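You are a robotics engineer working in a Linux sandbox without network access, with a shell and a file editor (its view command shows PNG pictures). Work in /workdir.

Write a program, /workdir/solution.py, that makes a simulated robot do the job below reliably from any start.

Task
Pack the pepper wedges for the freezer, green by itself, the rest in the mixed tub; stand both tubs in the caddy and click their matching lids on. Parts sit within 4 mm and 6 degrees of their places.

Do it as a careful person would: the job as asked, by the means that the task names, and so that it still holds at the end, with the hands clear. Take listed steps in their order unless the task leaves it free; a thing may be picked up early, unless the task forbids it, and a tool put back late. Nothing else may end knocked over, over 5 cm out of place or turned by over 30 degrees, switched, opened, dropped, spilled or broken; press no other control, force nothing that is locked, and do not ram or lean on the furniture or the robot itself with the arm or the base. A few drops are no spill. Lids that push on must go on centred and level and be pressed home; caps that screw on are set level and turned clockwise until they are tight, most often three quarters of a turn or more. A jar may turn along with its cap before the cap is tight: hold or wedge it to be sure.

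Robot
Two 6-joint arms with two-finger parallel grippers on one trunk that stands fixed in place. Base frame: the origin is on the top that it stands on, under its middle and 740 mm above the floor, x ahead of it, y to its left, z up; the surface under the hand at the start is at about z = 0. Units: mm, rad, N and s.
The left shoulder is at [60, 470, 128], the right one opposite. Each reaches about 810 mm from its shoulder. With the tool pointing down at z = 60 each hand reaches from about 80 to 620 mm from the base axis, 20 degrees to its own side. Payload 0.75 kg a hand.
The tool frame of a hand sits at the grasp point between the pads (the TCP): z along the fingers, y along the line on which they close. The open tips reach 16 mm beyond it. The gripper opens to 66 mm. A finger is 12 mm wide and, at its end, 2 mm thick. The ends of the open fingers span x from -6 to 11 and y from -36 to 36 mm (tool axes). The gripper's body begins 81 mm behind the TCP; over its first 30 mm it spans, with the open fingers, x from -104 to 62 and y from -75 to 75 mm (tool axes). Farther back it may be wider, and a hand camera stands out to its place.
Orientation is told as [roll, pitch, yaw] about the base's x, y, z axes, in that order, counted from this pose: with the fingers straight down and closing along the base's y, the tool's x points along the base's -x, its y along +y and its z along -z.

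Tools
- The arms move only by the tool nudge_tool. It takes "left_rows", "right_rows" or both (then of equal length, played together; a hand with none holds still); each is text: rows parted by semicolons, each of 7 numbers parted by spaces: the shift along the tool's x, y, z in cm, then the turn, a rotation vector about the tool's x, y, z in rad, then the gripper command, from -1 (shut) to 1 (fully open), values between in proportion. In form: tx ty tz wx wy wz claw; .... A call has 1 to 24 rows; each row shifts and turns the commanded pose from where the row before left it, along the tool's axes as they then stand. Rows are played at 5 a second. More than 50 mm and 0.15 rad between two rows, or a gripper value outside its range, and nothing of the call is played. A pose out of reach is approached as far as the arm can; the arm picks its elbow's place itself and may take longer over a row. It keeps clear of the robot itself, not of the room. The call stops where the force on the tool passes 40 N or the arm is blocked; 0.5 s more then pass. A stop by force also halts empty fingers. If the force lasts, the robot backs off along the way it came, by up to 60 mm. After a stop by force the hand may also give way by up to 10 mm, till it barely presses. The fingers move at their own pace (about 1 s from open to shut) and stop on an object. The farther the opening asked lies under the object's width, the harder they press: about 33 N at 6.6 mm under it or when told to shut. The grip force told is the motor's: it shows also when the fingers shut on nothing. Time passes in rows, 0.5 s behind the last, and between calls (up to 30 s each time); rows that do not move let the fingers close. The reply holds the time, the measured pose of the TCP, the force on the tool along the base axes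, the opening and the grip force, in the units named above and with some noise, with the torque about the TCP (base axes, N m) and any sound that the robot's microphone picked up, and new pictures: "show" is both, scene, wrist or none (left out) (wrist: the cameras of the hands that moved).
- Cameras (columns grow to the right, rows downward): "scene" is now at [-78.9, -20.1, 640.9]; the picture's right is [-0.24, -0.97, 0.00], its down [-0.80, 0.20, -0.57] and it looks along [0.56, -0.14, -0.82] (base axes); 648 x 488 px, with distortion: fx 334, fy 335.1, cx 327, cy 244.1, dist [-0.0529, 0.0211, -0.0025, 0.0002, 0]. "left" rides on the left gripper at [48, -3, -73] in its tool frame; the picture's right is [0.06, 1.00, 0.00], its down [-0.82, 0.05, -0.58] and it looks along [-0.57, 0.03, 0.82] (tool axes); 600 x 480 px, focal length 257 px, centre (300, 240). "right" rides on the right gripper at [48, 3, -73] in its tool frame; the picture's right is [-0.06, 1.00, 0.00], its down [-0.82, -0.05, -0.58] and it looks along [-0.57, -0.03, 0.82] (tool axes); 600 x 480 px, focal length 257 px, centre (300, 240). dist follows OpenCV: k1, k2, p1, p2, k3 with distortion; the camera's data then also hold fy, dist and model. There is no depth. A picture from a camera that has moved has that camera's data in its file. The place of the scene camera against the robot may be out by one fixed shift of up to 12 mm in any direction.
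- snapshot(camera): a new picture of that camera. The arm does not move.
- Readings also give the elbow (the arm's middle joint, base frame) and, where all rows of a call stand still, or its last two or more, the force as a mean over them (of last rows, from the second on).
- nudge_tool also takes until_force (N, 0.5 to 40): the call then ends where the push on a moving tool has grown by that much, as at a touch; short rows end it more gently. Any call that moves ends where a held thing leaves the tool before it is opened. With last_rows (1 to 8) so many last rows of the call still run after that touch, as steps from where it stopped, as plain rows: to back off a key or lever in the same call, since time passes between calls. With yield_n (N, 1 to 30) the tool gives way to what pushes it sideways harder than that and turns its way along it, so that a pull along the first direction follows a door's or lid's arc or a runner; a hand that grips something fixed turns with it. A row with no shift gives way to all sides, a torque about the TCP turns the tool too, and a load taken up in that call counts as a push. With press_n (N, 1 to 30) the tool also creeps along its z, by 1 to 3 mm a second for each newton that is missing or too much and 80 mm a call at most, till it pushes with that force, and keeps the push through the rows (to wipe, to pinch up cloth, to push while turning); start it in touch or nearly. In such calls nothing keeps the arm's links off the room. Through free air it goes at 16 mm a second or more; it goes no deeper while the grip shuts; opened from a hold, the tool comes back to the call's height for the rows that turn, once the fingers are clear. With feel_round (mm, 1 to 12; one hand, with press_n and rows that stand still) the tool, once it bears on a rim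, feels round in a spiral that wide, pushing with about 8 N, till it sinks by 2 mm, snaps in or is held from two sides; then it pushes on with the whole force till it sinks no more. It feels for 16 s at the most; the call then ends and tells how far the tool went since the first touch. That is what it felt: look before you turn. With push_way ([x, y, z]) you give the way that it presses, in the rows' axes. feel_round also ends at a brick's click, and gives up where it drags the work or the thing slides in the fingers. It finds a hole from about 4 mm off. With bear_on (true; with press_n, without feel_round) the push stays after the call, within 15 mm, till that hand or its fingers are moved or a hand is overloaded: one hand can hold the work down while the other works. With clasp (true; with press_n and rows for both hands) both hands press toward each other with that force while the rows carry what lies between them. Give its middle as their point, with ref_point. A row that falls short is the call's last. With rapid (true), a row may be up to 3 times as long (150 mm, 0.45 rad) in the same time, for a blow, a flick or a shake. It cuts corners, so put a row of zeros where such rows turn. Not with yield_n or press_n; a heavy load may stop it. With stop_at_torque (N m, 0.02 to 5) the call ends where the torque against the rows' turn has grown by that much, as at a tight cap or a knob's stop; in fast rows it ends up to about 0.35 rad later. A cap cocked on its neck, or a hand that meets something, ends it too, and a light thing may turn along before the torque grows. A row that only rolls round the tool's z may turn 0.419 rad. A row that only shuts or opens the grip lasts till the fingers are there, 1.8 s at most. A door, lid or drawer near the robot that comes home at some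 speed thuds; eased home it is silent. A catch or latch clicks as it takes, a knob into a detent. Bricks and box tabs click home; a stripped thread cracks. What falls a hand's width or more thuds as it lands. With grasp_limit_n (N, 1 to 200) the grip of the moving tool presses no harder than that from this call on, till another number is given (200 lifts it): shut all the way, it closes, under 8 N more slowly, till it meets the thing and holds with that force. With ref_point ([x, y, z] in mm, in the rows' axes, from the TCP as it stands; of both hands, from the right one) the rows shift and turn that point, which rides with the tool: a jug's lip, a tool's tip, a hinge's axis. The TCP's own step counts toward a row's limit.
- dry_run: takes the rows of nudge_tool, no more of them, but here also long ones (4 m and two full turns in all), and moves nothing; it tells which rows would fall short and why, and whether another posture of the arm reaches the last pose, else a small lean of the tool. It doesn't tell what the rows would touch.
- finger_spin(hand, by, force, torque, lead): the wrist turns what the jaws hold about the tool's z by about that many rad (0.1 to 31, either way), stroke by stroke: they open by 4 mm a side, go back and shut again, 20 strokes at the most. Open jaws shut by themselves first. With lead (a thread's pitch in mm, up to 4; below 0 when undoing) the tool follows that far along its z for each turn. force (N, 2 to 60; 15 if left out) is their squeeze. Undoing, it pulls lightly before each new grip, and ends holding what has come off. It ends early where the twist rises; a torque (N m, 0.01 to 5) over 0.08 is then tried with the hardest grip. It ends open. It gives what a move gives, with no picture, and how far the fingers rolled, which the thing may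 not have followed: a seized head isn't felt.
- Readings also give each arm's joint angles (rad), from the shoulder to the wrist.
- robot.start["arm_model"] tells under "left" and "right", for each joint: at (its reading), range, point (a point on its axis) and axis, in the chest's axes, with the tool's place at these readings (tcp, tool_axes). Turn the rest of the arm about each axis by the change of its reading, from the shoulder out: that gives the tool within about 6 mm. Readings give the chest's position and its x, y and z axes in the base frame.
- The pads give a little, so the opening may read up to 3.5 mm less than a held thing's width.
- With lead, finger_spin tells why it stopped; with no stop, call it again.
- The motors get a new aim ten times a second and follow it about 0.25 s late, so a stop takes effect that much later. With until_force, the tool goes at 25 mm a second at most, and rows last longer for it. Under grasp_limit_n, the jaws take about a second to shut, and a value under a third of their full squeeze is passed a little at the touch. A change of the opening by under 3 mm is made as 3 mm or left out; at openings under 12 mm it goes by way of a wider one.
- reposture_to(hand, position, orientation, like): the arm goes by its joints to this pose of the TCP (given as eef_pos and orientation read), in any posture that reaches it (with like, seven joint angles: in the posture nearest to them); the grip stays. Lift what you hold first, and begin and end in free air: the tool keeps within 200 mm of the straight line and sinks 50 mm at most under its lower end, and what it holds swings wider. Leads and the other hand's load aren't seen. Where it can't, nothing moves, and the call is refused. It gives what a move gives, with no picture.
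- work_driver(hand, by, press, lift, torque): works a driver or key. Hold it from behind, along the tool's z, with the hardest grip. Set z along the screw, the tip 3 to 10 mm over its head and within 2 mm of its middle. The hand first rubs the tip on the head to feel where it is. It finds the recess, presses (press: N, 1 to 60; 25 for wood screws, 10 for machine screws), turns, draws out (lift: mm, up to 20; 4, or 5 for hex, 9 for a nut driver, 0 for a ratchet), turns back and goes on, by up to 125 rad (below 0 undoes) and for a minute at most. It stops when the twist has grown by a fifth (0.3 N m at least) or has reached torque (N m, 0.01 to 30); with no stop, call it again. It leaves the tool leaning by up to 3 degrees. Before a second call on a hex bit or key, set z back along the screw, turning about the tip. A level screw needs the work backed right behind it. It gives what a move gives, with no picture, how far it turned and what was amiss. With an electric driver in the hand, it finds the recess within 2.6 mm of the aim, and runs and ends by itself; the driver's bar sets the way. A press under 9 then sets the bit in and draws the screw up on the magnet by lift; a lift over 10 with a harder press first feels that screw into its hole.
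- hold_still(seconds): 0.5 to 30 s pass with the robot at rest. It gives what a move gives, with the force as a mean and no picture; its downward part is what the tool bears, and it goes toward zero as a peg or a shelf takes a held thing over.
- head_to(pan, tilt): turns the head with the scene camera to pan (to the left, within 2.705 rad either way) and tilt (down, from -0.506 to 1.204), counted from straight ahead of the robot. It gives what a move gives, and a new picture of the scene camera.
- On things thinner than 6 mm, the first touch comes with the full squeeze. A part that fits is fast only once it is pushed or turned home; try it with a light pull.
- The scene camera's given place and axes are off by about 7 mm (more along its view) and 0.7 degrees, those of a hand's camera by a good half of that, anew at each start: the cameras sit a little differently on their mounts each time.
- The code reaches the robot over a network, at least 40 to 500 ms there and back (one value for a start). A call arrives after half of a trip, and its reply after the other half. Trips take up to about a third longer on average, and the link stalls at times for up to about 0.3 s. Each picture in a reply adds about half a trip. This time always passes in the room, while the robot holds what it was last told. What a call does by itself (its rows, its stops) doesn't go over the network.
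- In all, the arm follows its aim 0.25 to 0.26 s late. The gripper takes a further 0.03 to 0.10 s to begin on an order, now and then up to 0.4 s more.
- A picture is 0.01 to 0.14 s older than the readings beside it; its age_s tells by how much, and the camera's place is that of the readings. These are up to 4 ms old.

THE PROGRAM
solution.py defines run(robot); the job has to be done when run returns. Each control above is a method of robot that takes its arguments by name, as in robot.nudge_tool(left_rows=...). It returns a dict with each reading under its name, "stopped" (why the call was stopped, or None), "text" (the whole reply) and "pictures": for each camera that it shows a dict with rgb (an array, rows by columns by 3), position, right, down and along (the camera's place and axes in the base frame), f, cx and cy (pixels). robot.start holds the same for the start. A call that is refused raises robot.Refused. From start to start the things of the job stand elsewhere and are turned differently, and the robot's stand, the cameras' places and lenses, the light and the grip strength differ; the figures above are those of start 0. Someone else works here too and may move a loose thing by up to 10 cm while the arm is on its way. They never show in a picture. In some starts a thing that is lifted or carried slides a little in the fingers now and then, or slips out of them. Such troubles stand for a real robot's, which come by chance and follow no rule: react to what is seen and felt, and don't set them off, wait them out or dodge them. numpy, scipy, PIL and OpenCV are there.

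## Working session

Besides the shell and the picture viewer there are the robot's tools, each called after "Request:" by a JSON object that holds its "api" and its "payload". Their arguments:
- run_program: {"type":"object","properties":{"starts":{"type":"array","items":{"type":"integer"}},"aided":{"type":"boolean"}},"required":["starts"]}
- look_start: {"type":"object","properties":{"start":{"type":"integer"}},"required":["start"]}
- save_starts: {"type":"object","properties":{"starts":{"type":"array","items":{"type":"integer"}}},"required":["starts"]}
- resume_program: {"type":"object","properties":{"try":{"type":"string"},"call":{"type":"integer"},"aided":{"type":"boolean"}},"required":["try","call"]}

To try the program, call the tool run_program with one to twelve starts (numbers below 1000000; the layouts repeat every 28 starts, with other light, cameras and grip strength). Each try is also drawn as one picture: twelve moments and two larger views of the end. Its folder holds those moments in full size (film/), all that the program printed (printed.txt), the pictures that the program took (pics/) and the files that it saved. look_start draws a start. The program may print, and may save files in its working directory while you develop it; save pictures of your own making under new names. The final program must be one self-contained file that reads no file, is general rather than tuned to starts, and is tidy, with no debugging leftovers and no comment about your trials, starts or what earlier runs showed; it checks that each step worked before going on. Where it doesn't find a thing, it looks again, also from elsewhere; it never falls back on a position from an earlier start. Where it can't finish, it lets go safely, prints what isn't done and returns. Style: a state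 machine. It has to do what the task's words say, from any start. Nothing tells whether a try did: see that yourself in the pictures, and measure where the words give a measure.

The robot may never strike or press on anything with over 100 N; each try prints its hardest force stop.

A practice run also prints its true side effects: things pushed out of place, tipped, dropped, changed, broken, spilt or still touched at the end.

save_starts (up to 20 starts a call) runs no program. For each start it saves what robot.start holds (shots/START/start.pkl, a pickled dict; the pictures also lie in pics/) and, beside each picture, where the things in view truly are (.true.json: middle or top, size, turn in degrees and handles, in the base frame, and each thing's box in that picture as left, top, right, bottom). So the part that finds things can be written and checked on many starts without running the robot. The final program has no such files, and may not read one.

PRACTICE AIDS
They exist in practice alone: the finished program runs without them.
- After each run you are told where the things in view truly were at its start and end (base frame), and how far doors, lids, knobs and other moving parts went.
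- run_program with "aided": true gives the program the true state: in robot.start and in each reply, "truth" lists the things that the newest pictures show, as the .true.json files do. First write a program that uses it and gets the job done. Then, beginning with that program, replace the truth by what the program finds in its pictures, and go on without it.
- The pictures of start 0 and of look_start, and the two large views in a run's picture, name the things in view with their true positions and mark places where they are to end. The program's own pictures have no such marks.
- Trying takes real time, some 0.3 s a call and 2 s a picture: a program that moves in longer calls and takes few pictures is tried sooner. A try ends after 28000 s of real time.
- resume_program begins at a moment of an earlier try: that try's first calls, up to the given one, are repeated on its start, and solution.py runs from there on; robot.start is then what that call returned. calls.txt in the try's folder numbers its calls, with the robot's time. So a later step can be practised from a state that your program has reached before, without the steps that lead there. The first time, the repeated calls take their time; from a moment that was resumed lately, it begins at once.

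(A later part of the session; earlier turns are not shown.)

```bash
cd /workdir; cat src/50_table.py src/60_grasps.py; cat dev/hook.py; cat build.sh; ls dev; ls -d */ ; ls tries 2>/dev/null | tail
```

```text
# ----------------------------------------------------------------------------- the table

TRUNK_RADIUS = 65.0
ARM_FOOT = (105.0, 30.0), (72.0, 200.0)     # radius and height of its plate and of its column
LOWEST_TRAVEL = 75


def hand_points(opening):
    """Points on the outside of a hand, in its own axes."""
    fingers = [[x + spread * k, side * (opening / 2 + 2 + 0.47 * k), TIP - k]
               for x, spread in ((8, 0.19), (-2, -0.345)) for side in (-1, 1) for k in (0, 16, 32, 50, 70)]
    body = [[x, y, z] for x in np.linspace(-104, 62, 5) for y in np.linspace(-75, 75, 5) for z in (-81, -130)]
    return np.array(fingers + body + [[70, 0, -58]], float)


def cheapest(options):
    """The option with the least cost, which each holds in its first place."""
    return min(options, key=lambda option: option[0])


def drum_gap(points, centre, radius, top, hollow=0.0):
    distance = apart(points, centre)
    side, above = np.maximum(distance - radius, hollow - distance), points[..., 2] - top
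    return np.hypot(np.maximum(side, 0), np.maximum(above, 0)) + np.minimum(np.maximum(side, above), 0)


def leaflet_gap(points):
    x, y, z = np.moveaxis(points, -1, 0)
    return np.max([(LEAFLET_SLOPE * z - x) / norm(LEAFLET_RISE), np.abs(y) - LEAFLET_WIDTH / 2, z - LEAFLET_HEIGHT, x - 200], 0)


class Table:
    """Where the things on the top were last seen."""

    def __init__(self, shoulders):
        self.posts = [(vec(0, 0), TRUNK_RADIUS, 700.0)] + [(p, radius, top) for p in shoulders for radius, top in ARM_FOOT]
        self.board, self.caddy = Board(), Caddy()
        self.tubs, self.lids = ({colour: kind(colour) for colour in COLOURS} for kind in (Tub, Lid))
        self.vessels = [*self.tubs.values(), *self.lids.values()]
        self.things = [self.board, self.caddy] + self.vessels
        self.leaflets, self.wedges = [], []

    def hide_leaflets(self, view):
        for leaflet in self.leaflets:
            face = leaflet.of(LEAFLET_FACE)
            ahead = face[unit(face - view.camera.p) @ view.camera.R[:, 2] > 0.42]
            if len(ahead) > 2:
                view.hide(ahead, 1)

    def loose_wedges(self, view):
        """The wedges in a picture that lie outside the tubs."""
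        vessels = [thing for thing in self.vessels if thing.pose]
        if view.tool is None:
            for thing in vessels:
                view.hide(thing.pose.of(thing.hull), 1)
        return [wedge for wedge in find_wedges(view) if all(apart(wedge.p, thing.pose.p) > 45 for thing in vessels)
                and all(leaflet_gap(leaflet.inv().of(wedge.p)) > -10 for leaflet in self.leaflets)]

    def lies_on_top(self, view, wedge):
        """Whether a patch has wood, the board or the caddy round it, as a printed picture has not."""
        ring = wedge.p * [1, 1, 0] + 36 * circle(24)[0]
        channels = view.sample(view.channels, view.project(ring))
        return ((channels[:, WARM] > 0.45) & (vividness(channels) < 0.3) | (self.floor(ring) > 0)).mean() > 0.3

    def floor(self, points, margin=0.0):
        """The height of the board, the caddy's plate or the top under the points."""
        height = np.zeros(np.shape(points)[:-1])
        for slab in (self.caddy, self.board):
            if slab.pose:
                height = np.where(slab.holds(points, margin), slab.height, height)
        return height

    def room(self, points, skip=()):
        """How far each point is from the nearest thing that stands up from the top."""
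        drums = self.posts + [(wedge.p, 16, wedge.p[2] + 10) for wedge in self.wedges if wedge not in skip]
        drums += [(thing.pose.of([x, 0, 0]), radius, thing.pose.p[2] + top, hollow)
                  for thing in self.things if thing.pose and thing not in skip for x, radius, top, hollow in thing.drums]
        return np.min([drum_gap(points, *drum) for drum in drums] + [leaflet_gap(L.inv().of(points)) - 8 for L in self.leaflets], 0)

    def crowding(self, points, wanted, skip=()):
        """A cost for having less room round the points than is wanted."""
        return (2.5 * max(1 - self.room(points, skip).min() / wanted, 0)) ** 2

    def free_spots(self, radius, skip=()):
        """Places with a flat floor and nothing standing within the radius."""
        grid = np.array([[x, y, 0.0] for x in range(120, 480, 10) for y in range(-480, 220, 10)])
        grid[:, 2] = self.floor(grid)
        flat = self.floor(grid, 0.7 * radius) == self.floor(grid, -0.7 * radius)
        return grid[flat & (grid[:, 2] != WELL_FLOOR) & (self.room(grid * [1, 1, 0], skip) > radius)]

    def hazards(self, wedge):
        """What a wedge had better not be carried over: centre, radius and cost."""
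        return ([(tub.pose.p, TUB_RIM + 25, 400) for tub in self.tubs.values() if tub.colour != wedge.colour]
                + [(lid.pose.p, LID_RADIUS + 15, 100) for lid in self.lids.values()]
                + [(well, RING_OUTSIDE, 25) for well in self.caddy.wells])

    def route(self, arm, goal, points, skip=(), hazards=()):
        """Poses that lead up, over and down to the goal, by a short way that leaves room round
        the points of the hand and its load and passes over few hazards."""
        begin, plans = arm.pose, []
        inward = -np.sign(arm.shoulder[1])
        stops = [arm.shoulder + r * heading(inward * angle) for r in (250, 340, 430) for angle in (0, 0.3, 0.6, 0.85, 1.1)]
        for height in range(LOWEST_TRAVEL, 200, 15):
            first, last = (pose.shifted(max(height - pose.p[2], 0) * UP) for pose in (begin, goal))
            if apart(begin.p, goal.p) < 30 and height == LOWEST_TRAVEL:
                plans.append([begin, goal])
            plans.append([first, last])
            plans += [[first] + [Pose(vec(stop[:2], height), about_z(arm.outward(stop) - arm.outward(pose.p)) @ pose.R)
                                 for pose in (begin, goal)] + [last] for stop in stops]

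        def length(plan):
            corners = np.array([pose.p for pose in [begin] + plan + [goal]])
            return norm(np.diff(corners, axis=0) * [1, 1, 2], axis=1).sum() + 20 * len(plan)

        wanted = min(18, *(self.room(pose.shifted(150 * UP - pose.p * UP).of(points), skip).min() - 3 for pose in (begin, goal)))

        def risk(plan):
            path = plan[:1] + [pose for a, b in zip(plan, plan[1:]) for pose in arm.line(a, b, 25)]
            room = self.room(np.array([pose.of(points) for pose in path]), skip).min(1)
            room -= 30 * np.array([arm.overtwisted(pose) for pose in path])
            passed = sum(cost for centre, radius, cost in hazards for pose in path if apart(pose.p, centre) < radius)
            return 150 * max(wanted - room.min(), 0) + passed

        best, least = None, np.inf
        for plan in sorted(plans, key=length):
            if length(plan) < least:
                least, best = cheapest([(least, best), (length(plan) + risk(plan), plan)])
        return best + [goal] if best[-1].p[2] > goal.p[2] else best


# ----------------------------------------------------------------------------- choosing poses

# The wedge's axis to close along, the pads' place on its z, the tips' height over the floor, and a cost.
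WEDGE_GRIPS = (1, 3.0, 4.5, 0.0), (0, -3.5, 2.5, 1.4), (2, 1.0, 3.5, 2.5)
PITCHES = 0.0, -0.14, 0.14, -0.28, 0.28, -0.42, 0.42
ROLLS = 0.0, -0.12, 0.12, -0.24, 0.24
TURNS = np.radians(np.arange(0, 360, 15))


def easiest(arm, options):
    """The pose of the cheapest option, the turn from where the hand is counted in."""
    return cheapest([(cost + arm.detour(pose), pose) for cost, pose in options])[1]


def viewpoint(arm, table, place, height, points, skip=(), aside=0.0):
    """A pose above a place, from which the hand's camera shows it, with the hand turned aside by about so much."""
    options = []
    for twist in np.arange(-2.7, 2.71, 0.3):
        for back in (0, 25, 50):
            p = vec(place[:2], height) + back * unit(vec(300, arm.shoulder[1] / 2, 0) - place * [1, 1, 0])
            pose = arm.within_reach(Pose(p, hand_axes(arm.outward(place) + twist)))
            cost = arm.strain(pose) + table.crowding(pose.of(points), 30, skip) + back / 15
            options.append((cost + max(aside - abs(twist), 0), pose))
    return cheapest(options)[1]


def lean_needed(arm, place):
    return arm.within_reach(Pose(vec(place[:2], 45), hand_axes(arm.outward(place)))).lean


def tip_points(*widths):
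    return np.array([[x, side * width / 2, TIP] for x in (-2, 8) for side in (-1, 1) for width in widths])


def over_floor(table, pose, points, height):
    """The pose, moved along the fingers till the lowest of its points is so high over its floor."""
    points = pose.of(points)
    return pose * Pose([0, 0, (table.floor(points, 4) + height - points[:, 2]).max() / pose.R[2, 2]])


def wedge_grasp(arm, table, wedge, failed):
    """The best pose to take a wedge from, and the opening for it. It shuns ways of closing that have
    failed, and closing across the arch of a wedge that lies on its feet, whose flanks slope."""
    skin, options = wedge.pose.of(WEDGE_SKIN), []
    for axis, offset, height, cost in WEDGE_GRIPS:
        way = wedge.pose.R[:, axis]
        if abs(way[2]) > 0.65:
            continue
        across, sloping = unit(way * [1, 1, 0]), (axis == 0) * max(wedge.pose.R[2, 2], 0) ** 2
        middle, extent = wedge.pose.of([0, 0, offset]), skin @ across
        middle += across * ((extent.min() + extent.max()) / 2 - middle @ across)
        width = np.ptp(extent)
        cost += 6 * way[2] ** 2 + 4 * sloping + 2 * sum(abs(across @ earlier) > 0.9 for earlier in failed)
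        for flip, roll, pitch in itertools.product((-1, 1), ROLLS, PITCHES):
            pose = arm.within_reach(Pose(vec(middle[:2], 45), hand_axes(bearing(across) + flip * np.pi / 2, [roll, pitch, 0])))
            pose = pose.shifted(vec(middle[:2], wedge.p[2]) - pose.of([PAD, 0, TIP - 6]))
            posed = cost + 8 * pose.lean ** 2 + 12 * pose.R[2, 1] ** 2 + arm.strain(pose) + arm.detour(pose)
            for spare in (18, 12, 6):
                tips = tip_points(*np.linspace(width, width + spare + 4, 5))
                grasp = over_floor(table, pose, tips, height)
                bite = skin[:, 2].min() + 14 - grasp.of(tip_points(width))[:, 2].reshape(2, 2).mean(0).max()
                total = posed + ((18 - spare) / 8) ** 2 + (max(10 + sloping - bite, 0) / (3 - 2 * sloping)) ** 2
                if not options or total < cheapest(options)[0]:
                    total += table.crowding(grasp.of(hand_points(width + spare)), 9, [wedge]) + 2 * table.crowding(grasp.of(tips), 5, [wedge])
                    options.append((total, grasp, width + spare))
    return cheapest(options)[1:]


def release_in_tub(arm, table, tub, covered, opening):
    """A pose with the fingers in a tub, clear of its wall and beside the wedges already in it, or else above them."""
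    options, points, yaw = [], hand_points(opening), yaw_and_lean(arm.pose.R)[0]
    for aside in (0, -0.5, 0.5, -1.0, 1.0):
        axes = arm.within_reach(Pose(tub.pose.p + 45 * UP, hand_axes(yaw + aside))).R
        for x in range(-24, 25, 4):
            for y in range(-12, 13, 6):
                tips = tub.pose.p + axes @ [x, y, 0] * [1, 1, 0]
                beneath = (apart(covered, tips) < 19).sum()
                pose = Pose(tips + (29 + min(beneath / 2, 13)) * UP - axes @ [PAD, 0, TIP], axes)
                inside = tub.pose.inv().of(pose.of(points))
                inside = inside[inside[:, 2] < TUB_HEIGHT + 6]
                room = (tub_radius(inside[:, 2]) - apart(inside, vec(0, 0))).min()
                options.append((max(9 - room, 0) + beneath / 15 - min(abs(x), 20) / 10 + abs(aside) / 3, pose))
    options.sort(key=lambda option: option[0])
    return cheapest([(cost + arm.strain(pose) + table.crowding(pose.of(points), 16, [tub]), pose) for cost, pose in options[:60]])[1]


def tub_hold(flip, pitch):
    """The hand's pose in a tub's axes, with the wall between the pads."""
    taper = np.arctan2(TUB_RIM - TUB_FOOT, TUB_HEIGHT)
    axes = turn([0, taper, 0]) @ hand_axes(flip * np.pi / 2, [0, pitch, 0])
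    return Pose(vec(tub_radius(45) - 1, 0, 45) - axes @ [PAD, 0, 6], axes)


def lid_hold(pitch):
    """The hand's pose in a lid's axes, with the handle between the pads."""
    axes = hand_axes(0, [0, pitch, 0])
    return Pose(vec(0, 0, LID_SKIRT + 8.5 + 5 * abs(pitch)) - axes @ [PAD, 0, TIP - 6], axes)


def turned_options(arm, table, thing, pose, hold, turns=TURNS):
    """(cost, pose) for the hand that holds a round thing at a pose, turned each way."""
    hands = [pose.spun(angle) * hold for angle in turns]
    return [(arm.strain(hand) + table.crowding(hand.of(hand_points(30)), 16, [thing]), hand) for hand in hands]


def lid_grasps(arm, table, lid, pitch):
    """(cost, pose) for the hand that takes a lid, from either end of its handle."""
    return turned_options(arm, table, lid, lid.pose, lid_hold(pitch), (0, np.pi))


def lid_seats(arm, table, tub, pitch):
    """(cost, pose) for the hand that presses a lid on, the handle rather along the caddy than across it."""
    seat = standing(tub.pose.p, tub.pose.p[2] + LID_SEAT, table.caddy.pose.yaw)
    options = turned_options(arm, table, tub, seat, lid_hold(pitch), TURNS[::6])
    return [(cost + 6 * (quarter % 2), hand) for quarter, (cost, hand) in enumerate(options)]


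# ===== dev instrumentation (not part of the final program) =====
import pickle as _pk, time as _tm, traceback as _tb
np.set_printoptions(linewidth=200,suppress=True,precision=1)
_LOG=[]; _T={}; _VERB=True
def _P(*a):
    if _VERB: print(*a)
def _truth(name,near=None):
    c=[t for t in _T.get('now',[]) if name in t['name']]
    if near is not None: c.sort(key=lambda t:apart(t['centre'],near))
    return c[0] if c else None
def _wrap(cls,name,after=None,before=None):
    f=getattr(cls,name)
    def g(self,*a,**k):
        b=before and before(self,*a,**k)
        r=f(self,*a,**k)
        if after: after(self,r,b,*a,**k)
        return r
    g.__name__=name; setattr(cls,name,g)
def _call(self,r,b,name,**k):
    _T['n']=_T.get('n',0)+1
    if _T['n']>700 or _tm.time()-_T.setdefault('t0',_tm.time())>3000: raise RuntimeError('dev cap')
    if r.get('truth'): _T['now']=r['truth']
    _LOG.append(dict(state=_T.get('state'),n=_T['n'],name=name,args=k,reply={a:v for a,v in r.items() if a!='pictures'}))
    if r.get('stopped') or r.get('heard'): _P('   !',_T['n'],name,r.get('stopped'),r.get('heard'))
_wrap(Link,'call',_call)
for _n in 'survey measure search pick_wedge relay_wedge drop_wedge pick_tub set_tub sight_lid sight_tub pick_lid press_lid check_lid recover put_down withdraw'.split():
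    _wrap(Job,_n,before=lambda self,_n=_n:_T.update(state=_n) or print(f"[{_T.get('n',0)}] t={self.link.now['t']:.0f} {_n} {self.arm.side}",(self.wedge.colour,self.wedge.p) if _n=='pick_wedge' else ''))
def _follow(self,r,b,goals,*a,**k):
    _LOG[-1]['follow']=(self.side,goals[-1].p,goals[-1].R,self.pose.p,self.pose.R,b)
    _P(f'     {_T["n"]} to',goals[-1].p,len(goals),'miss',self.pose.p-goals[-1].p,'%.1f'%np.degrees(norm(turn_of(self.pose.R@goals[-1].R.T))),'lean %.0f tw %.1f'%(np.degrees(goals[-1].lean),self.twist(goals[-1])),'F',self.reading('force'))
_wrap(Arm,'follow',_follow,lambda self,*a,**k:self.pose.p)
_wrap(Arm,'grip',lambda self,r,b,*a,**k:_P('     grip',a,r))
_wrap(Arm,'press',lambda self,r,b,*a:_P('     press',a,r,'moved',self.pose.p-b,'F',self.reading('force')),lambda self,*a:self.pose.p)
_wrap(Arm,'level',lambda self,r,b,view,fit,*a:_P('     level tilt',np.degrees(self.sightings[-1][3:6]),'rise %.1f'%self.sightings[-1][6],'trust %.0f'%(self.sightings[-1][2]/1000),'merit %.2f'%fit.merit))
def _sight(self,r,b,view,thing):
    t=_truth({'board':'board','caddy':'caddy'}.get(thing.name,'lid' if 'lid' in thing.name else thing.name.replace(' tub',' pepper tub')),thing.pose.p)
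    _P('     sight',thing.name,r,thing.pose.p,t and thing.pose.p[:2]-t['centre'][:2],'merit %.2f'%(_T['fit'].merit if _T['fit'] else -1),'askew'*thing.askew)
_wrap(Job,'sight',_sight)
_wrap(Thing,'find',lambda self,r,b,view:_T.update(fit=r))
_wrap(Caddy,'refit',lambda self,r,b,view,*a:_P('     caddy refit',r and (r.pose.p-self.pose.p,'%.2f'%r.merit)))
_wrap(Arm,'look',lambda self,r,b:_LOG[-1].update(look=dict(tool=(r.tool.p,r.tool.R),camera=(r.camera.p,r.camera.R),mm=self.mount_merit)))
def _rec(self,r,b,view):
    w=self.wedge; t=_truth('wedge',w.p)
    _P('     wedge',w.p,'axis z %.1f crown z %.1f misfit %.1f'%(w.pose.R[2,1],w.pose.R[2,2],w.misfit),t and (w.p-t['centre'],t['foot_top_z']))
_wrap(Job,'recognise',_rec)
def _refit(self,r,b,view):
    d=b.inv()*self.load.held; _P('     load shift',d.p,np.degrees(turn_of(d.R)))
_wrap(Job,'refit_load',_refit,lambda self,view:self.load.held)
def _survey(self,r,b):
    _P('     wedges',[(w.colour[0],*np.round(w.p[:2]).astype(int).tolist(),_truth('wedge',w.p) and int(apart(w.p,_truth('wedge',w.p)['centre']))) for w in self.table.wedges],'leaflets',[L.p[:2] for L in self.table.leaflets])
_wrap(Job,'survey',_survey)
import builtins as _bi
_OUT=[]
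def print(*a):
    s=' '.join(map(str,a)); _OUT.append(s)
    if s.startswith(('Setback','Done','Not done','Traceback')): _bi.print(f"[{_T.get('n')} {_T.get('state')}]",s[:2000 if s[0]=='T' else 170])
def run(robot):
    t0=_tm.process_time(); job=Job(robot)
    try: job.run()
    except Exception: print(_tb.format_exc())
    _bi.print('calls',_T['n'],'t',job.link.now['t'],'cpu %.0f'%(_tm.process_time()-t0),'MB',__import__('resource').getrusage(0).ru_maxrss//1024)
    open('trace.txt','w').write('\n'.join(_OUT))
    _pk.dump(_LOG,open('log.pkl','wb'))
#!/bin/bash
# build.sh [extra files]: solution.py = src parts (+ extras)
cd /workdir; cat src/[0-9]*.py "$@" > solution.py; python3 -m py_compile solution.py
an1.py
base.py
base2.py
collect.py
data.py
ends.py
feat.py
geo_caddy.py
geo_fing.py
geo_lid.py
geo_tub.py
geo_wedge.py
grips.py
hook.py
jumps.py
kin.py
lag.py
lag2.py
lag3.py
layouts.py
lib.py
memwatch.sh
moves.py
pics_of.py
plot.py
prof.py
sheet.py
t.py
t2.py
t_check.py
t_grasp.py
t_held.py
t_held2.py
t_held3.py
t_mem.py
t_scene.py
t_survey.py
x1.py
zmiss.py
__pycache__/
dev/
pics/
runs/
shots/
src/
start0/
tmp/
```

```bash
cd /workdir; cp -r src tmp/src_v4; ls runs | tail -8; ls runs/021*/ | head -30; cat dev/t_check.py; cat dev/data.py | head -80
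```

```text
020_start6
020_start8
020_start9
021_start11
021_start12
021_start16
021_start19
021_start25
runs/021_start11/:
calls.txt
film
film.png
log.pkl
pics
printed.txt
solution.py
trace.txt

runs/021_start12/:
calls.txt
film
film.png
log.pkl
pics
printed.txt
solution.py
trace.txt

runs/021_start16/:
calls.txt
film
film.png
log.pkl
pics
printed.txt
solution.py
trace.txt

exec(open('/workdir/dev/data.py').read())
for run in sorted(glob.glob('runs/0[12][0-9]_start*')):
    if int(run[5:8])<16 or not os.path.exists(run+'/log.pkl'): continue
    Ls=looks(run); k=0; out=[]
    for L in Ls:
        if L['state']=='check_lid':
            v=view_of(L,run); t=true_pose(L,'tub lid',v.tool.p); lid=Lid(COLOURS[min(k,1)]); k+=1
            f=best_fit(v,lid.shape,[standing(v.tool.p,51)],0.1,ANY_TILT)
            out.append('merit %.2f shown %.2f z %.1f lean %.3f'%(f.merit,f.shown,f.pose.p[2],f.pose.lean) if f else 'none')
    print(run,*out,sep=' | ')
"""looks(run) -> list of dicts for each picture the program took: file, side, call number, truth, opening, calibrated View."""
exec(open('/workdir/dev/lib.py').read())
class FakeLink:
    def __init__(s,start): s.now=start
def start_of(run):
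    n=int(run.rstrip('/').split('start')[-1])
    st=pickle.load(open(f'/workdir/shots/{n%28}/start.pkl','rb')); return st
def looks(run,which=None):
    log=pickle.load(open(run+'/log.pkl','rb'))
    files=sorted(f for f in glob.glob(run+'/pics/*.png') if not os.path.basename(f).startswith('000'))
    ents=[e for e in log if e['name'] in('snapshot','head_to')]
    files=files[len(files)-len(ents):]
    out=[]; now=None; k=0
    for e in log:
        if 'left_eef_pos' in e['reply']: now=e['reply']
        if e['name'] in('snapshot','head_to'):
            f=files[k]; k+=1
            out.append(dict(file=f,no=int(os.path.basename(f).split('_')[0]),side=f.split('_')[-1][:-4],n=e['n'],truth=e['reply'].get('truth'),now=now,look=e.get('look'),state=e.get('state')))
    return out
_M={}
def view_of(L,run):
    pic=load(L['file']); v=View(pic); side=L['side']
    if side=='scene':
        if L['look']: v.camera=Pose(*L['look']['camera'])
        return v
    w=L['now'][side+'_gripper_width']
    if L['look']:
        v.tool=Pose(*L['look']['tool']); v.camera=Pose(*L['look']['camera'])
    else:
        read=Pose(L['now'][side+'_eef_pos'],Rotation.from_euler('xyz',L['now'][side+'_orientation']).as_matrix()@DOWN)
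        given=read.inv()*v.camera
        if (run,side) not in _M:
            p0=load(run+f'/pics/000_{side}.png'); v0=View(p0,given); rows=finger_marks(66)
            f=max((fit_outline(v0,lambda e:rows,Pose([x,y,0]),[4,4,4,.005,.005,.005],(12,8,5,3,2)) for x,y in((0,0),(-5,-4),(-5,4),(5,-4),(5,4))),key=lambda f:f.merit)
            _M[run,side]=f.pose.inv()*given
        v.tool=read; v.camera=read*_M[run,side]
    for s in (-1,1):
        a,b,o,i=finger_edges(w,s); v.hide(v.tool.of([a,b,a+60*o,b+60*i,b+90*i,a+60*o+[-80,0,0]]),4)
    return v
def true_pose(L,name,near=None):
    c=[t for t in (L['truth'] or []) if name in t['name']]
    if near is not None: c.sort(key=lambda t:apart(t['centre'],near))
    return c and c[0]
```

```bash
cd /workdir; cut -c1-170 runs/021_start19/trace.txt | awk '/pick_wedge/{c++} c>=1' | grep -v "^     [0-9]* to.*lean [0-9] tw" | head -150
```

```text
[14] t=26 pick_wedge right ('green', array([320.8,  -1.9,  12. ]))
     level tilt [ 0.2 -0.6  0. ] rise 2.3 trust 7 merit 0.67
     wedge [326.6   0.8  13.8] axis z -0.7 crown z 0.7 misfit 0.4 (array([1.6, 1.8, 2.8]), [-5.0, 27.0])
     17 to [329.6 -15.9  64.6] 2 miss [-1.  -3.1 -3.6] 0.3 lean 24 tw 0.8 F [8.5, 13.0, 0.4]
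     level tilt [ 0.8 -1.3  0. ] rise -1.1 trust 14 merit 0.62
     wedge [325.5  -1.7  14.6] axis z -0.9 crown z 0.5 misfit 0.3 (array([ 0.5, -0.7,  3.6]), [-5.0, 27.0])
     wedge [325.3   1.   13.8] axis z -0.7 crown z 0.7 misfit 0.3 (array([0.3, 2. , 2.8]), [-5.0, 27.0])
Setback: the right hand has come down on something
[23] t=41 recover right 
     grip (58.8,) 58.3
[25] t=44 survey right 
     wedges [('m', 476, 160, 12), ('g', 321, -2, 4), ('g', 335, 220, 10), ('g', 230, 0, 3), ('m', 238, 96, 0)] leaflets [array([475.6, 527.7]), array([ 439.5, -147.1])]
[27] t=50 pick_wedge right ('green', array([229.9,  -0.3,  12. ]))
     level tilt [ 0.6 -1.9  0. ] rise -3.0 trust 8 merit 0.69
     wedge [233.5   5.7   6.9] axis z 0.0 crown z 1.0 misfit 0.5 (array([ 1.5,  2.7, -1.1]), [0.0, 15.0])
     level tilt [ 0.4 -1.6  0. ] rise -0.9 trust 18 merit 0.61
     wedge [233.5   4.7   6.9] axis z 0.0 crown z 1.0 misfit 0.3 (array([ 1.5,  1.7, -1.1]), [0.0, 15.0])
     grip (0, 6) 25.7
[36] t=64 drop_wedge right 
     level tilt [-1.6  1.   0. ] rise -0.9 trust 4 merit 0.52
     sight green tub True [ 249.6 -339.     0.1] [ 0.6 -3. ] merit 0.52 
     grip (33.7,) 33.8
     level tilt [-1.7  0.9  0. ] rise 0.7 trust 5 merit 0.55
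     sight green tub True [ 249.1 -339.6   -1. ] [ 0.1 -2.6] merit 0.55 
[44] t=79 pick_wedge right ('green', array([323.4,   3.5,  14.6]))
     wedge [325.6  -0.3  14.6] axis z -0.9 crown z 0.5 misfit 0.4 (array([0.6, 0.7, 3.6]), [-5.0, 27.0])
     level tilt [ 1.1 -0.7  0. ] rise -1.4 trust 3 merit 0.54
     wedge [325.8   0.8  13.8] axis z -0.7 crown z 0.7 misfit 0.3 (array([0.8, 1.8, 2.8]), [-5.0, 27.0])
     49 to [328.7 -15.9  64.6] 2 miss [ 0.  -0.1  3. ] 0.3 lean 24 tw 0.8 F [10.5, 15.5, -1.7]
     level tilt [ 1.  -1.4  0. ] rise -1.5 trust 13 merit 0.73
     wedge [325.6  -1.5  14.6] axis z -0.9 crown z 0.5 misfit 0.3 (array([ 0.6, -0.5,  3.6]), [-5.0, 27.0])
     wedge [325.2   1.   13.8] axis z -0.7 crown z 0.7 misfit 0.3 (array([0.2, 2. , 2.8]), [-5.0, 27.0])
Setback: the right hand has come down on something
[55] t=96 recover right 
     grip (58.2,) 57.8
[57] t=100 survey right 
     wedges [('m', 476, 160, 12), ('g', 321, -1, 3), ('g', 335, 220, 10), ('m', 240, 98, 0)] leaflets [array([475.6, 527.7]), array([ 439.5, -147.2])]
[59] t=105 pick_wedge right ('green', array([321.4,  -1.4,  12. ]))
     wedge [325.4  -0.2  14.6] axis z -0.9 crown z 0.5 misfit 0.5 (array([0.4, 0.8, 3.6]), [-5.0, 27.0])
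     wedge [325.2  -0.8  14.6] axis z -0.9 crown z 0.5 misfit 0.4 (array([0.2, 0.2, 3.6]), [-5.0, 27.0])
     grip (0, 6) 14.6
   ! 68 nudge_tool stopped in row 3 (right hand): the held thing left the tool; the commanded pose is now the measured one None
Setback: the right hand stopped in row 3 (right hand): the held thing left the tool; the commanded pose is now the measured one
[68] t=122 recover right 
     grip (0,) 0.0
     grip (8.0,) 8.1
[71] t=127 survey right 
     wedges [('m', 476, 160, 12), ('g', 322, 4, 5), ('g', 335, 220, 10), ('m', 240, 98, 0)] leaflets [array([475.6, 527.7]), array([ 439.5, -147.1])]
[73] t=132 pick_wedge right ('green', array([321.7,   3.8,  12. ]))
     wedge [325.9   5.6  14.7] axis z -0.5 crown z 0.9 misfit 0.5 (array([-1.1, -0.4,  3.7]), [-4.0, 26.0])
     wedge [327.1   4.7  13.4] axis z -0.5 crown z 0.9 misfit 0.4 (array([ 0.1, -1.3,  2.4]), [-4.0, 26.0])
     grip (0, 6) 15.4
   ! 82 nudge_tool stopped in row 4 (right hand): the held thing left the tool; the commanded pose is now the measured one None
Setback: the right hand stopped in row 4 (right hand): the held thing left the tool; the commanded pose is now the measured one
[82] t=150 recover right 
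     grip (0,) 0.0
     grip (8.0,) 8.1
[85] t=155 survey right 
     wedges [('m', 476, 161, 12), ('g', 324, 7, 3), ('g', 335, 220, 10), ('m', 240, 98, 0)] leaflets [array([475.6, 527.7]), array([ 439.4, -147.1])]
[87] t=159 pick_wedge right ('green', array([323.5,   6.8,  12. ]))
     level tilt [ 0.6 -1.   0. ] rise 0.9 trust 2 merit 0.56
     wedge [324.8  10.1  15.8] axis z -1.0 crown z 0.0 misfit 0.5 (array([-2.2,  2.1,  4.8]), [-5.0, 28.0])
     level tilt [ 0.8 -1.5  0. ] rise -1.9 trust 8 merit 0.56
     wedge [327.2   8.9  14.6] axis z -0.9 crown z 0.5 misfit 0.5 (array([0.2, 0.9, 3.6]), [-5.0, 28.0])
     93 to [327.2  -7.1  64.6] 2 miss [1.8 0.1 1.4] 0.4 lean 24 tw 0.6 F [9.5, 15.4, -1.4]
     level tilt [ 0.9 -1.7  0. ] rise -1.8 trust 12 merit 0.75
     wedge [326.9   7.5  14.6] axis z -0.9 crown z 0.5 misfit 0.4 (array([-0.1, -0.5,  3.6]), [-5.0, 28.0])
     wedge [327.6   9.8  13.8] axis z -0.7 crown z 0.7 misfit 0.5 (array([0.6, 1.8, 2.8]), [-5.0, 28.0])
Setback: the right hand has come down on something
[99] t=181 recover right 
     grip (59.3,) 59.1
[101] t=185 survey right 
     wedges [('m', 476, 160, 12), ('g', 323, 7, 4), ('g', 335, 220, 10), ('m', 240, 99, 0)] leaflets [array([475.6, 527.7]), array([ 439.5, -147.1])]
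[103] t=190 pick_wedge right ('green', array([323. ,   6.7,  12. ]))
     level tilt [ 0.7 -1.1  0. ] rise 0.8 trust 2 merit 0.56
     wedge [325.5  10.5  15.8] axis z 1.0 crown z 0.0 misfit 0.5 (array([-1.5,  2.5,  4.8]), [-5.0, 27.0])
     level tilt [ 0.9 -0.9  0. ] rise -1.4 trust 11 merit 0.56
     wedge [327.7   9.8  13.8] axis z -0.7 crown z 0.7 misfit 0.3 (array([0.7, 1.8, 2.8]), [-5.0, 27.0])
     109 to [327.7  -7.1  64.6] 2 miss [ 2.  -0.6  3.2] 0.6 lean 24 tw 0.6 F [9.6, 14.9, -1.6]
     level tilt [ 0.9 -1.8  0. ] rise -1.9 trust 12 merit 0.76
     wedge [327.3   7.1  14.6] axis z -0.9 crown z 0.5 misfit 0.3 (array([ 0.3, -0.9,  3.6]), [-5.0, 27.0])
     level tilt [ 1.1 -0.8  0. ] rise -1.4 trust 14 merit 0.53
     wedge [327.2   9.9  13.8] axis z -0.7 crown z 0.7 misfit 0.3 (array([0.2, 1.9, 2.8]), [-5.0, 27.0])
     113 to [327.2  -7.1  64.6] 2 miss [ 0.6 -1.6  3.1] 0.4 lean 24 tw 0.6 F [10.8, 15.3, -1.5]
     level tilt [ 1.  -1.7  0. ] rise -2.3 trust 12 merit 0.74
     wedge [327.3   7.3  14.6] axis z -0.9 crown z 0.5 misfit 0.4 (array([ 0.3, -0.7,  3.6]), [-5.0, 27.0])
     level tilt [ 1.1 -0.8  0. ] rise -1.5 trust 14 merit 0.51
     wedge [327.4   9.4  13.8] axis z -0.7 crown z 0.7 misfit 0.4 (array([0.4, 1.4, 2.8]), [-5.0, 27.0])
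Setback: the grasp keeps shifting
[116] t=212 recover right 
     grip (59.0,) 59.1
[118] t=216 survey right 
     wedges [('m', 476, 161, 12), ('g', 323, 7, 4), ('g', 335, 220, 10), ('m', 240, 99, 0)] leaflets [array([475.6, 527.7]), array([ 439.5, -147.1])]
[120] t=221 pick_wedge right ('green', array([323. ,   6.7,  12. ]))
     level tilt [ 0.7 -1.1  0. ] rise -0.4 trust 2 merit 0.55
     wedge [325.1  10.9  15.8] axis z 1.0 crown z 0.0 misfit 0.5 (array([-1.9,  2.9,  4.8]), [-5.0, 27.0])
     level tilt [ 0.9 -1.7  0. ] rise -2.0 trust 11 merit 0.75
     wedge [327.4   8.3  14.6] axis z -0.9 crown z 0.5 misfit 0.4 (array([0.4, 0.3, 3.6]), [-5.0, 27.0])
     grip (0, 6) 32.4
[131] t=244 drop_wedge right 
     level tilt [-1.5  0.8  0. ] rise -1.0 trust 4 merit 0.49
     sight green tub True [ 249.4 -339.7    0.5] [ 0.4 -2.7] merit 0.49 
     grip (40.4,) 40.5
     level tilt [-1.6  0.8  0. ] rise -0.7 trust 8 merit 0.64
     sight green tub True [ 249.5 -340.5    0.1] [ 0.5 -3.5] merit 0.64 
[140] t=261 pick_wedge left ('green', array([335.1, 219.6,  12. ]))
     wedge [342.1 223.6   6.9] axis z 0.0 crown z 1.0 misfit 0.2 (array([-1.9, -2.4, -1.1]), [0.0, 15.0])
     wedge [341.7 224.4   9.9] axis z 0.3 crown z 1.0 misfit 0.5 (array([-2.3, -1.6,  1.9]), [0.0, 15.0])
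     grip (0, 6) 25.9
[149] t=276 relay_wedge left 
     grip (33.9,) 34.0
[155] t=289 pick_wedge left ('mixed', array([475.7, 160.8,  12. ]))
     wedge [488.7 163.    6.9] axis z 0.0 crown z 1.0 misfit 0.6 (array([ 0.7, -1. , -1.1]), [0.0, 15.0])
     159 to [480.4 172.8  62.5] 5 miss [-0.5 -0.8  2.6] 0.4 lean 16 tw -0.3 F [3.3, -3.7, 6.3]
     wedge [487.1 160.6   6.9] axis z 0.0 crown z 1.0 misfit 0.6 (array([-0.9, -3.4, -1.1]), [0.0, 15.0])
     161 to [482.5 166.   42.3] 1 miss [ 0.1 -0.1 -0.2] 0.3 lean 16 tw -0.3 F [1.7, -1.4, 5.4]
     162 to [485.6 162.4  25.9] 1 miss [ 1.7 -1.9  0.9] 0.5 lean 16 tw -0.3 F [-7.8, 7.0, 2.9]
     163 to [486.3 161.6  22.1] 1 miss [ 0.9  0.4 -1.1] 0.3 lean 16 tw -0.3 F [2.4, -1.1, 4.6]
     grip (0, 6) 25.7
     165 to [484.6 162.   48.6] 1 miss [ 2.1 -0.7  5.1] 0.7 lean 16 tw -0.3 F [0.6, 0.8, -8.2]
[165] t=310 relay_wedge left 
     grip (33.7,) 33.5
[171] t=324 pick_wedge left ('mixed', array([240.1,  98.8,  12. ]))
     level tilt [0.5 1.7 0. ] rise -1.8 trust 15 merit 0.70
     wedge [240.8  98.4  16.9] axis z 0.0 crown z 1.0 misfit 0.3 (array([-3.2, -3.6, -1.1]), [10.0, 25.0])
     level tilt [0.4 1.7 0. ] rise -1.8 trust 8 merit 0.65
     wedge [241.6  98.3  16.9] axis z 0.0 crown z 1.0 misfit 0.5 (array([-2.4, -3.7, -1.1]), [10.0, 25.0])
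     grip (0, 6) 25.1
[180] t=338 relay_wedge left 
     grip (33.1,) 33.2
[185] t=347 pick_wedge left ('mixed', array([304.4,  63.9,  16.9]))
     level tilt [0.5 1.6 0. ] rise -1.5 trust 3 merit 0.60
     wedge [301.8  62.9  16.9] axis z 0.0 crown z 1.0 misfit 0.5 (array([-3.2, -4.1, -1.1]), [10.0, 25.0])
     wedge [302.   62.6  16.9] axis z 0.0 crown z 1.0 misfit 0.5 (array([-3. , -4.4, -1.1]), [10.0, 25.0])
     grip (0, 6) 25.7
[194] t=360 relay_wedge left 
     grip (33.7,) 33.8
[200] t=374 pick_wedge right ('mixed', array([209.9,  54.7,  16.9]))
     level tilt [-0.1 -1.3  0. ] rise -2.0 trust 13 merit 0.75
     wedge [214.6  62.4  16.9] axis z 0.0 crown z 1.0 misfit 0.5 (array([ 0.6,  2.4, -1.1]), [10.0, 25.0])
     level tilt [-0. -1.  0.] rise -1.3 trust 14 merit 0.75
     wedge [214.9  61.4  16.9] axis z 0.0 crown z 1.0 misfit 0.4 (array([ 0.9,  1.4, -1.1]), [10.0, 25.0])
     grip (0, 6) 25.4
[209] t=388 drop_wedge right 
     level tilt [-1.5  1.3  0. ] rise -0.9 trust 4 merit 0.53
     sight mixed tub True [ 376.2 -306.8    0.4] [ 0.2 -3.8] merit 0.53 
     grip (33.4,) 33.2
     level tilt [-1.6  0.8  0. ] rise -0.4 trust 6 merit 0.45
     sight mixed tub True [ 374.8 -307.8   -0.2] [-0.2 -2.8] merit 0.45 
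[216] t=400 pick_wedge right ('mixed', array([210.7, -28.1,  11.6]))
```

```bash
cd /workdir; cut -c1-170 runs/021_start12/trace.txt | grep -n -B22 -A3 "slipped" | head -190
```

```text
104-     80 to [185.2  24.2  32.9] 1 miss [0.9 0.  0.4] 0.3 lean 2 tw -1.4 F [0.3, -3.5, 4.6]
105-     81 to [185.   24.2  28.9] 1 miss [-0.2  0.  -0.1] 0.4 lean 2 tw -1.4 F [1.2, -2.9, 5.6]
106-     grip (0, 6) 32.3
107-     83 to [184.1  24.5  56.4] 1 miss [0.4 0.  2.3] 0.2 lean 2 tw -1.4 F [-0.8, 1.4, -9.3]
108-[83] t=155 relay_wedge left 
109-     84 to [200.   20.   55.5] 5 miss [ 1.6 -0.7  2.3] 0.3 lean 0 tw -0.6 F [1.4, -2.7, 5.1]
110-     85 to [200.   20.   34.5] 1 miss [ 1.  -1.2  1.8] 0.3 lean 0 tw -0.6 F [1.5, -4.1, 4.8]
111-     86 to [200.   20.   30.5] 1 miss [-0.3  0.2  1. ] 0.3 lean 0 tw -0.6 F [2.0, -3.3, 5.4]
112-     grip (40.1,) 40.1
113-     88 to [199.4  20.6  65.9] 1 miss [-1.  -0.1 -0.6] 0.2 lean 0 tw -0.6 F [0.8, 1.7, -9.1]
114-[88] t=166 pick_wedge left ('mixed', array([484.8, 124.2,  12. ]))
115-     89 to [463.3 137.  105. ] 2 miss [-3.2 -0.6 -0.3] 0.4 lean 0 tw -1.2 F [-18.2, 15.5, -4.9]
116-     wedge [494.7 123.1   6.9] axis z 0.0 crown z 1.0 misfit 0.6 (array([-0.3, -0.9, -1.1]), [0.0, 15.0])
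117-     91 to [469.2 134.6  59.9] 3 miss [ 1.7  0.8 -0.7] 0.4 lean 25 tw -2.6 F [2.6, -4.0, 6.0]
118-     wedge [493.  119.6   6.9] axis z 0.0 crown z 1.0 misfit 0.3 (array([-2. , -4.4, -1.1]), [0.0, 15.0])
119-     93 to [475.4 129.8  62.4] 3 miss [1.7 0.9 1. ] 0.6 lean 17 tw -2.6 F [3.7, -2.4, 6.1]
120-     wedge [493.3 122.    6.9] axis z 0.0 crown z 1.0 misfit 0.4 (array([-1.7, -2. , -1.1]), [0.0, 15.0])
121-     95 to [475.9 129.6  40.9] 1 miss [ 0.9 -1.4  1. ] 0.4 lean 25 tw -2.6 F [15.7, -12.7, -3.3]
122-     96 to [482.3 126.4  25.4] 1 miss [2.  0.6 1.8] 0.3 lean 25 tw -2.6 F [-11.5, 10.6, 3.7]
123-     97 to [483.9 125.7  21.8] 1 miss [ 2.2 -0.1  5.1] 0.9 lean 25 tw -2.6 F [-8.0, 9.0, 5.6]
124-     grip (0, 6) 22.4
125-     99 to [486.4 123.6  57.4] 1 miss [-3.4  0.2 -0.2] 0.6 lean 26 tw -2.6 F [1.3, -1.1, -8.0]
126:Setback: the load has slipped out
127-[99] t=190 recover left 
128-     grip (0,) 0.0
129-     grip (8.0,) 8.0
```

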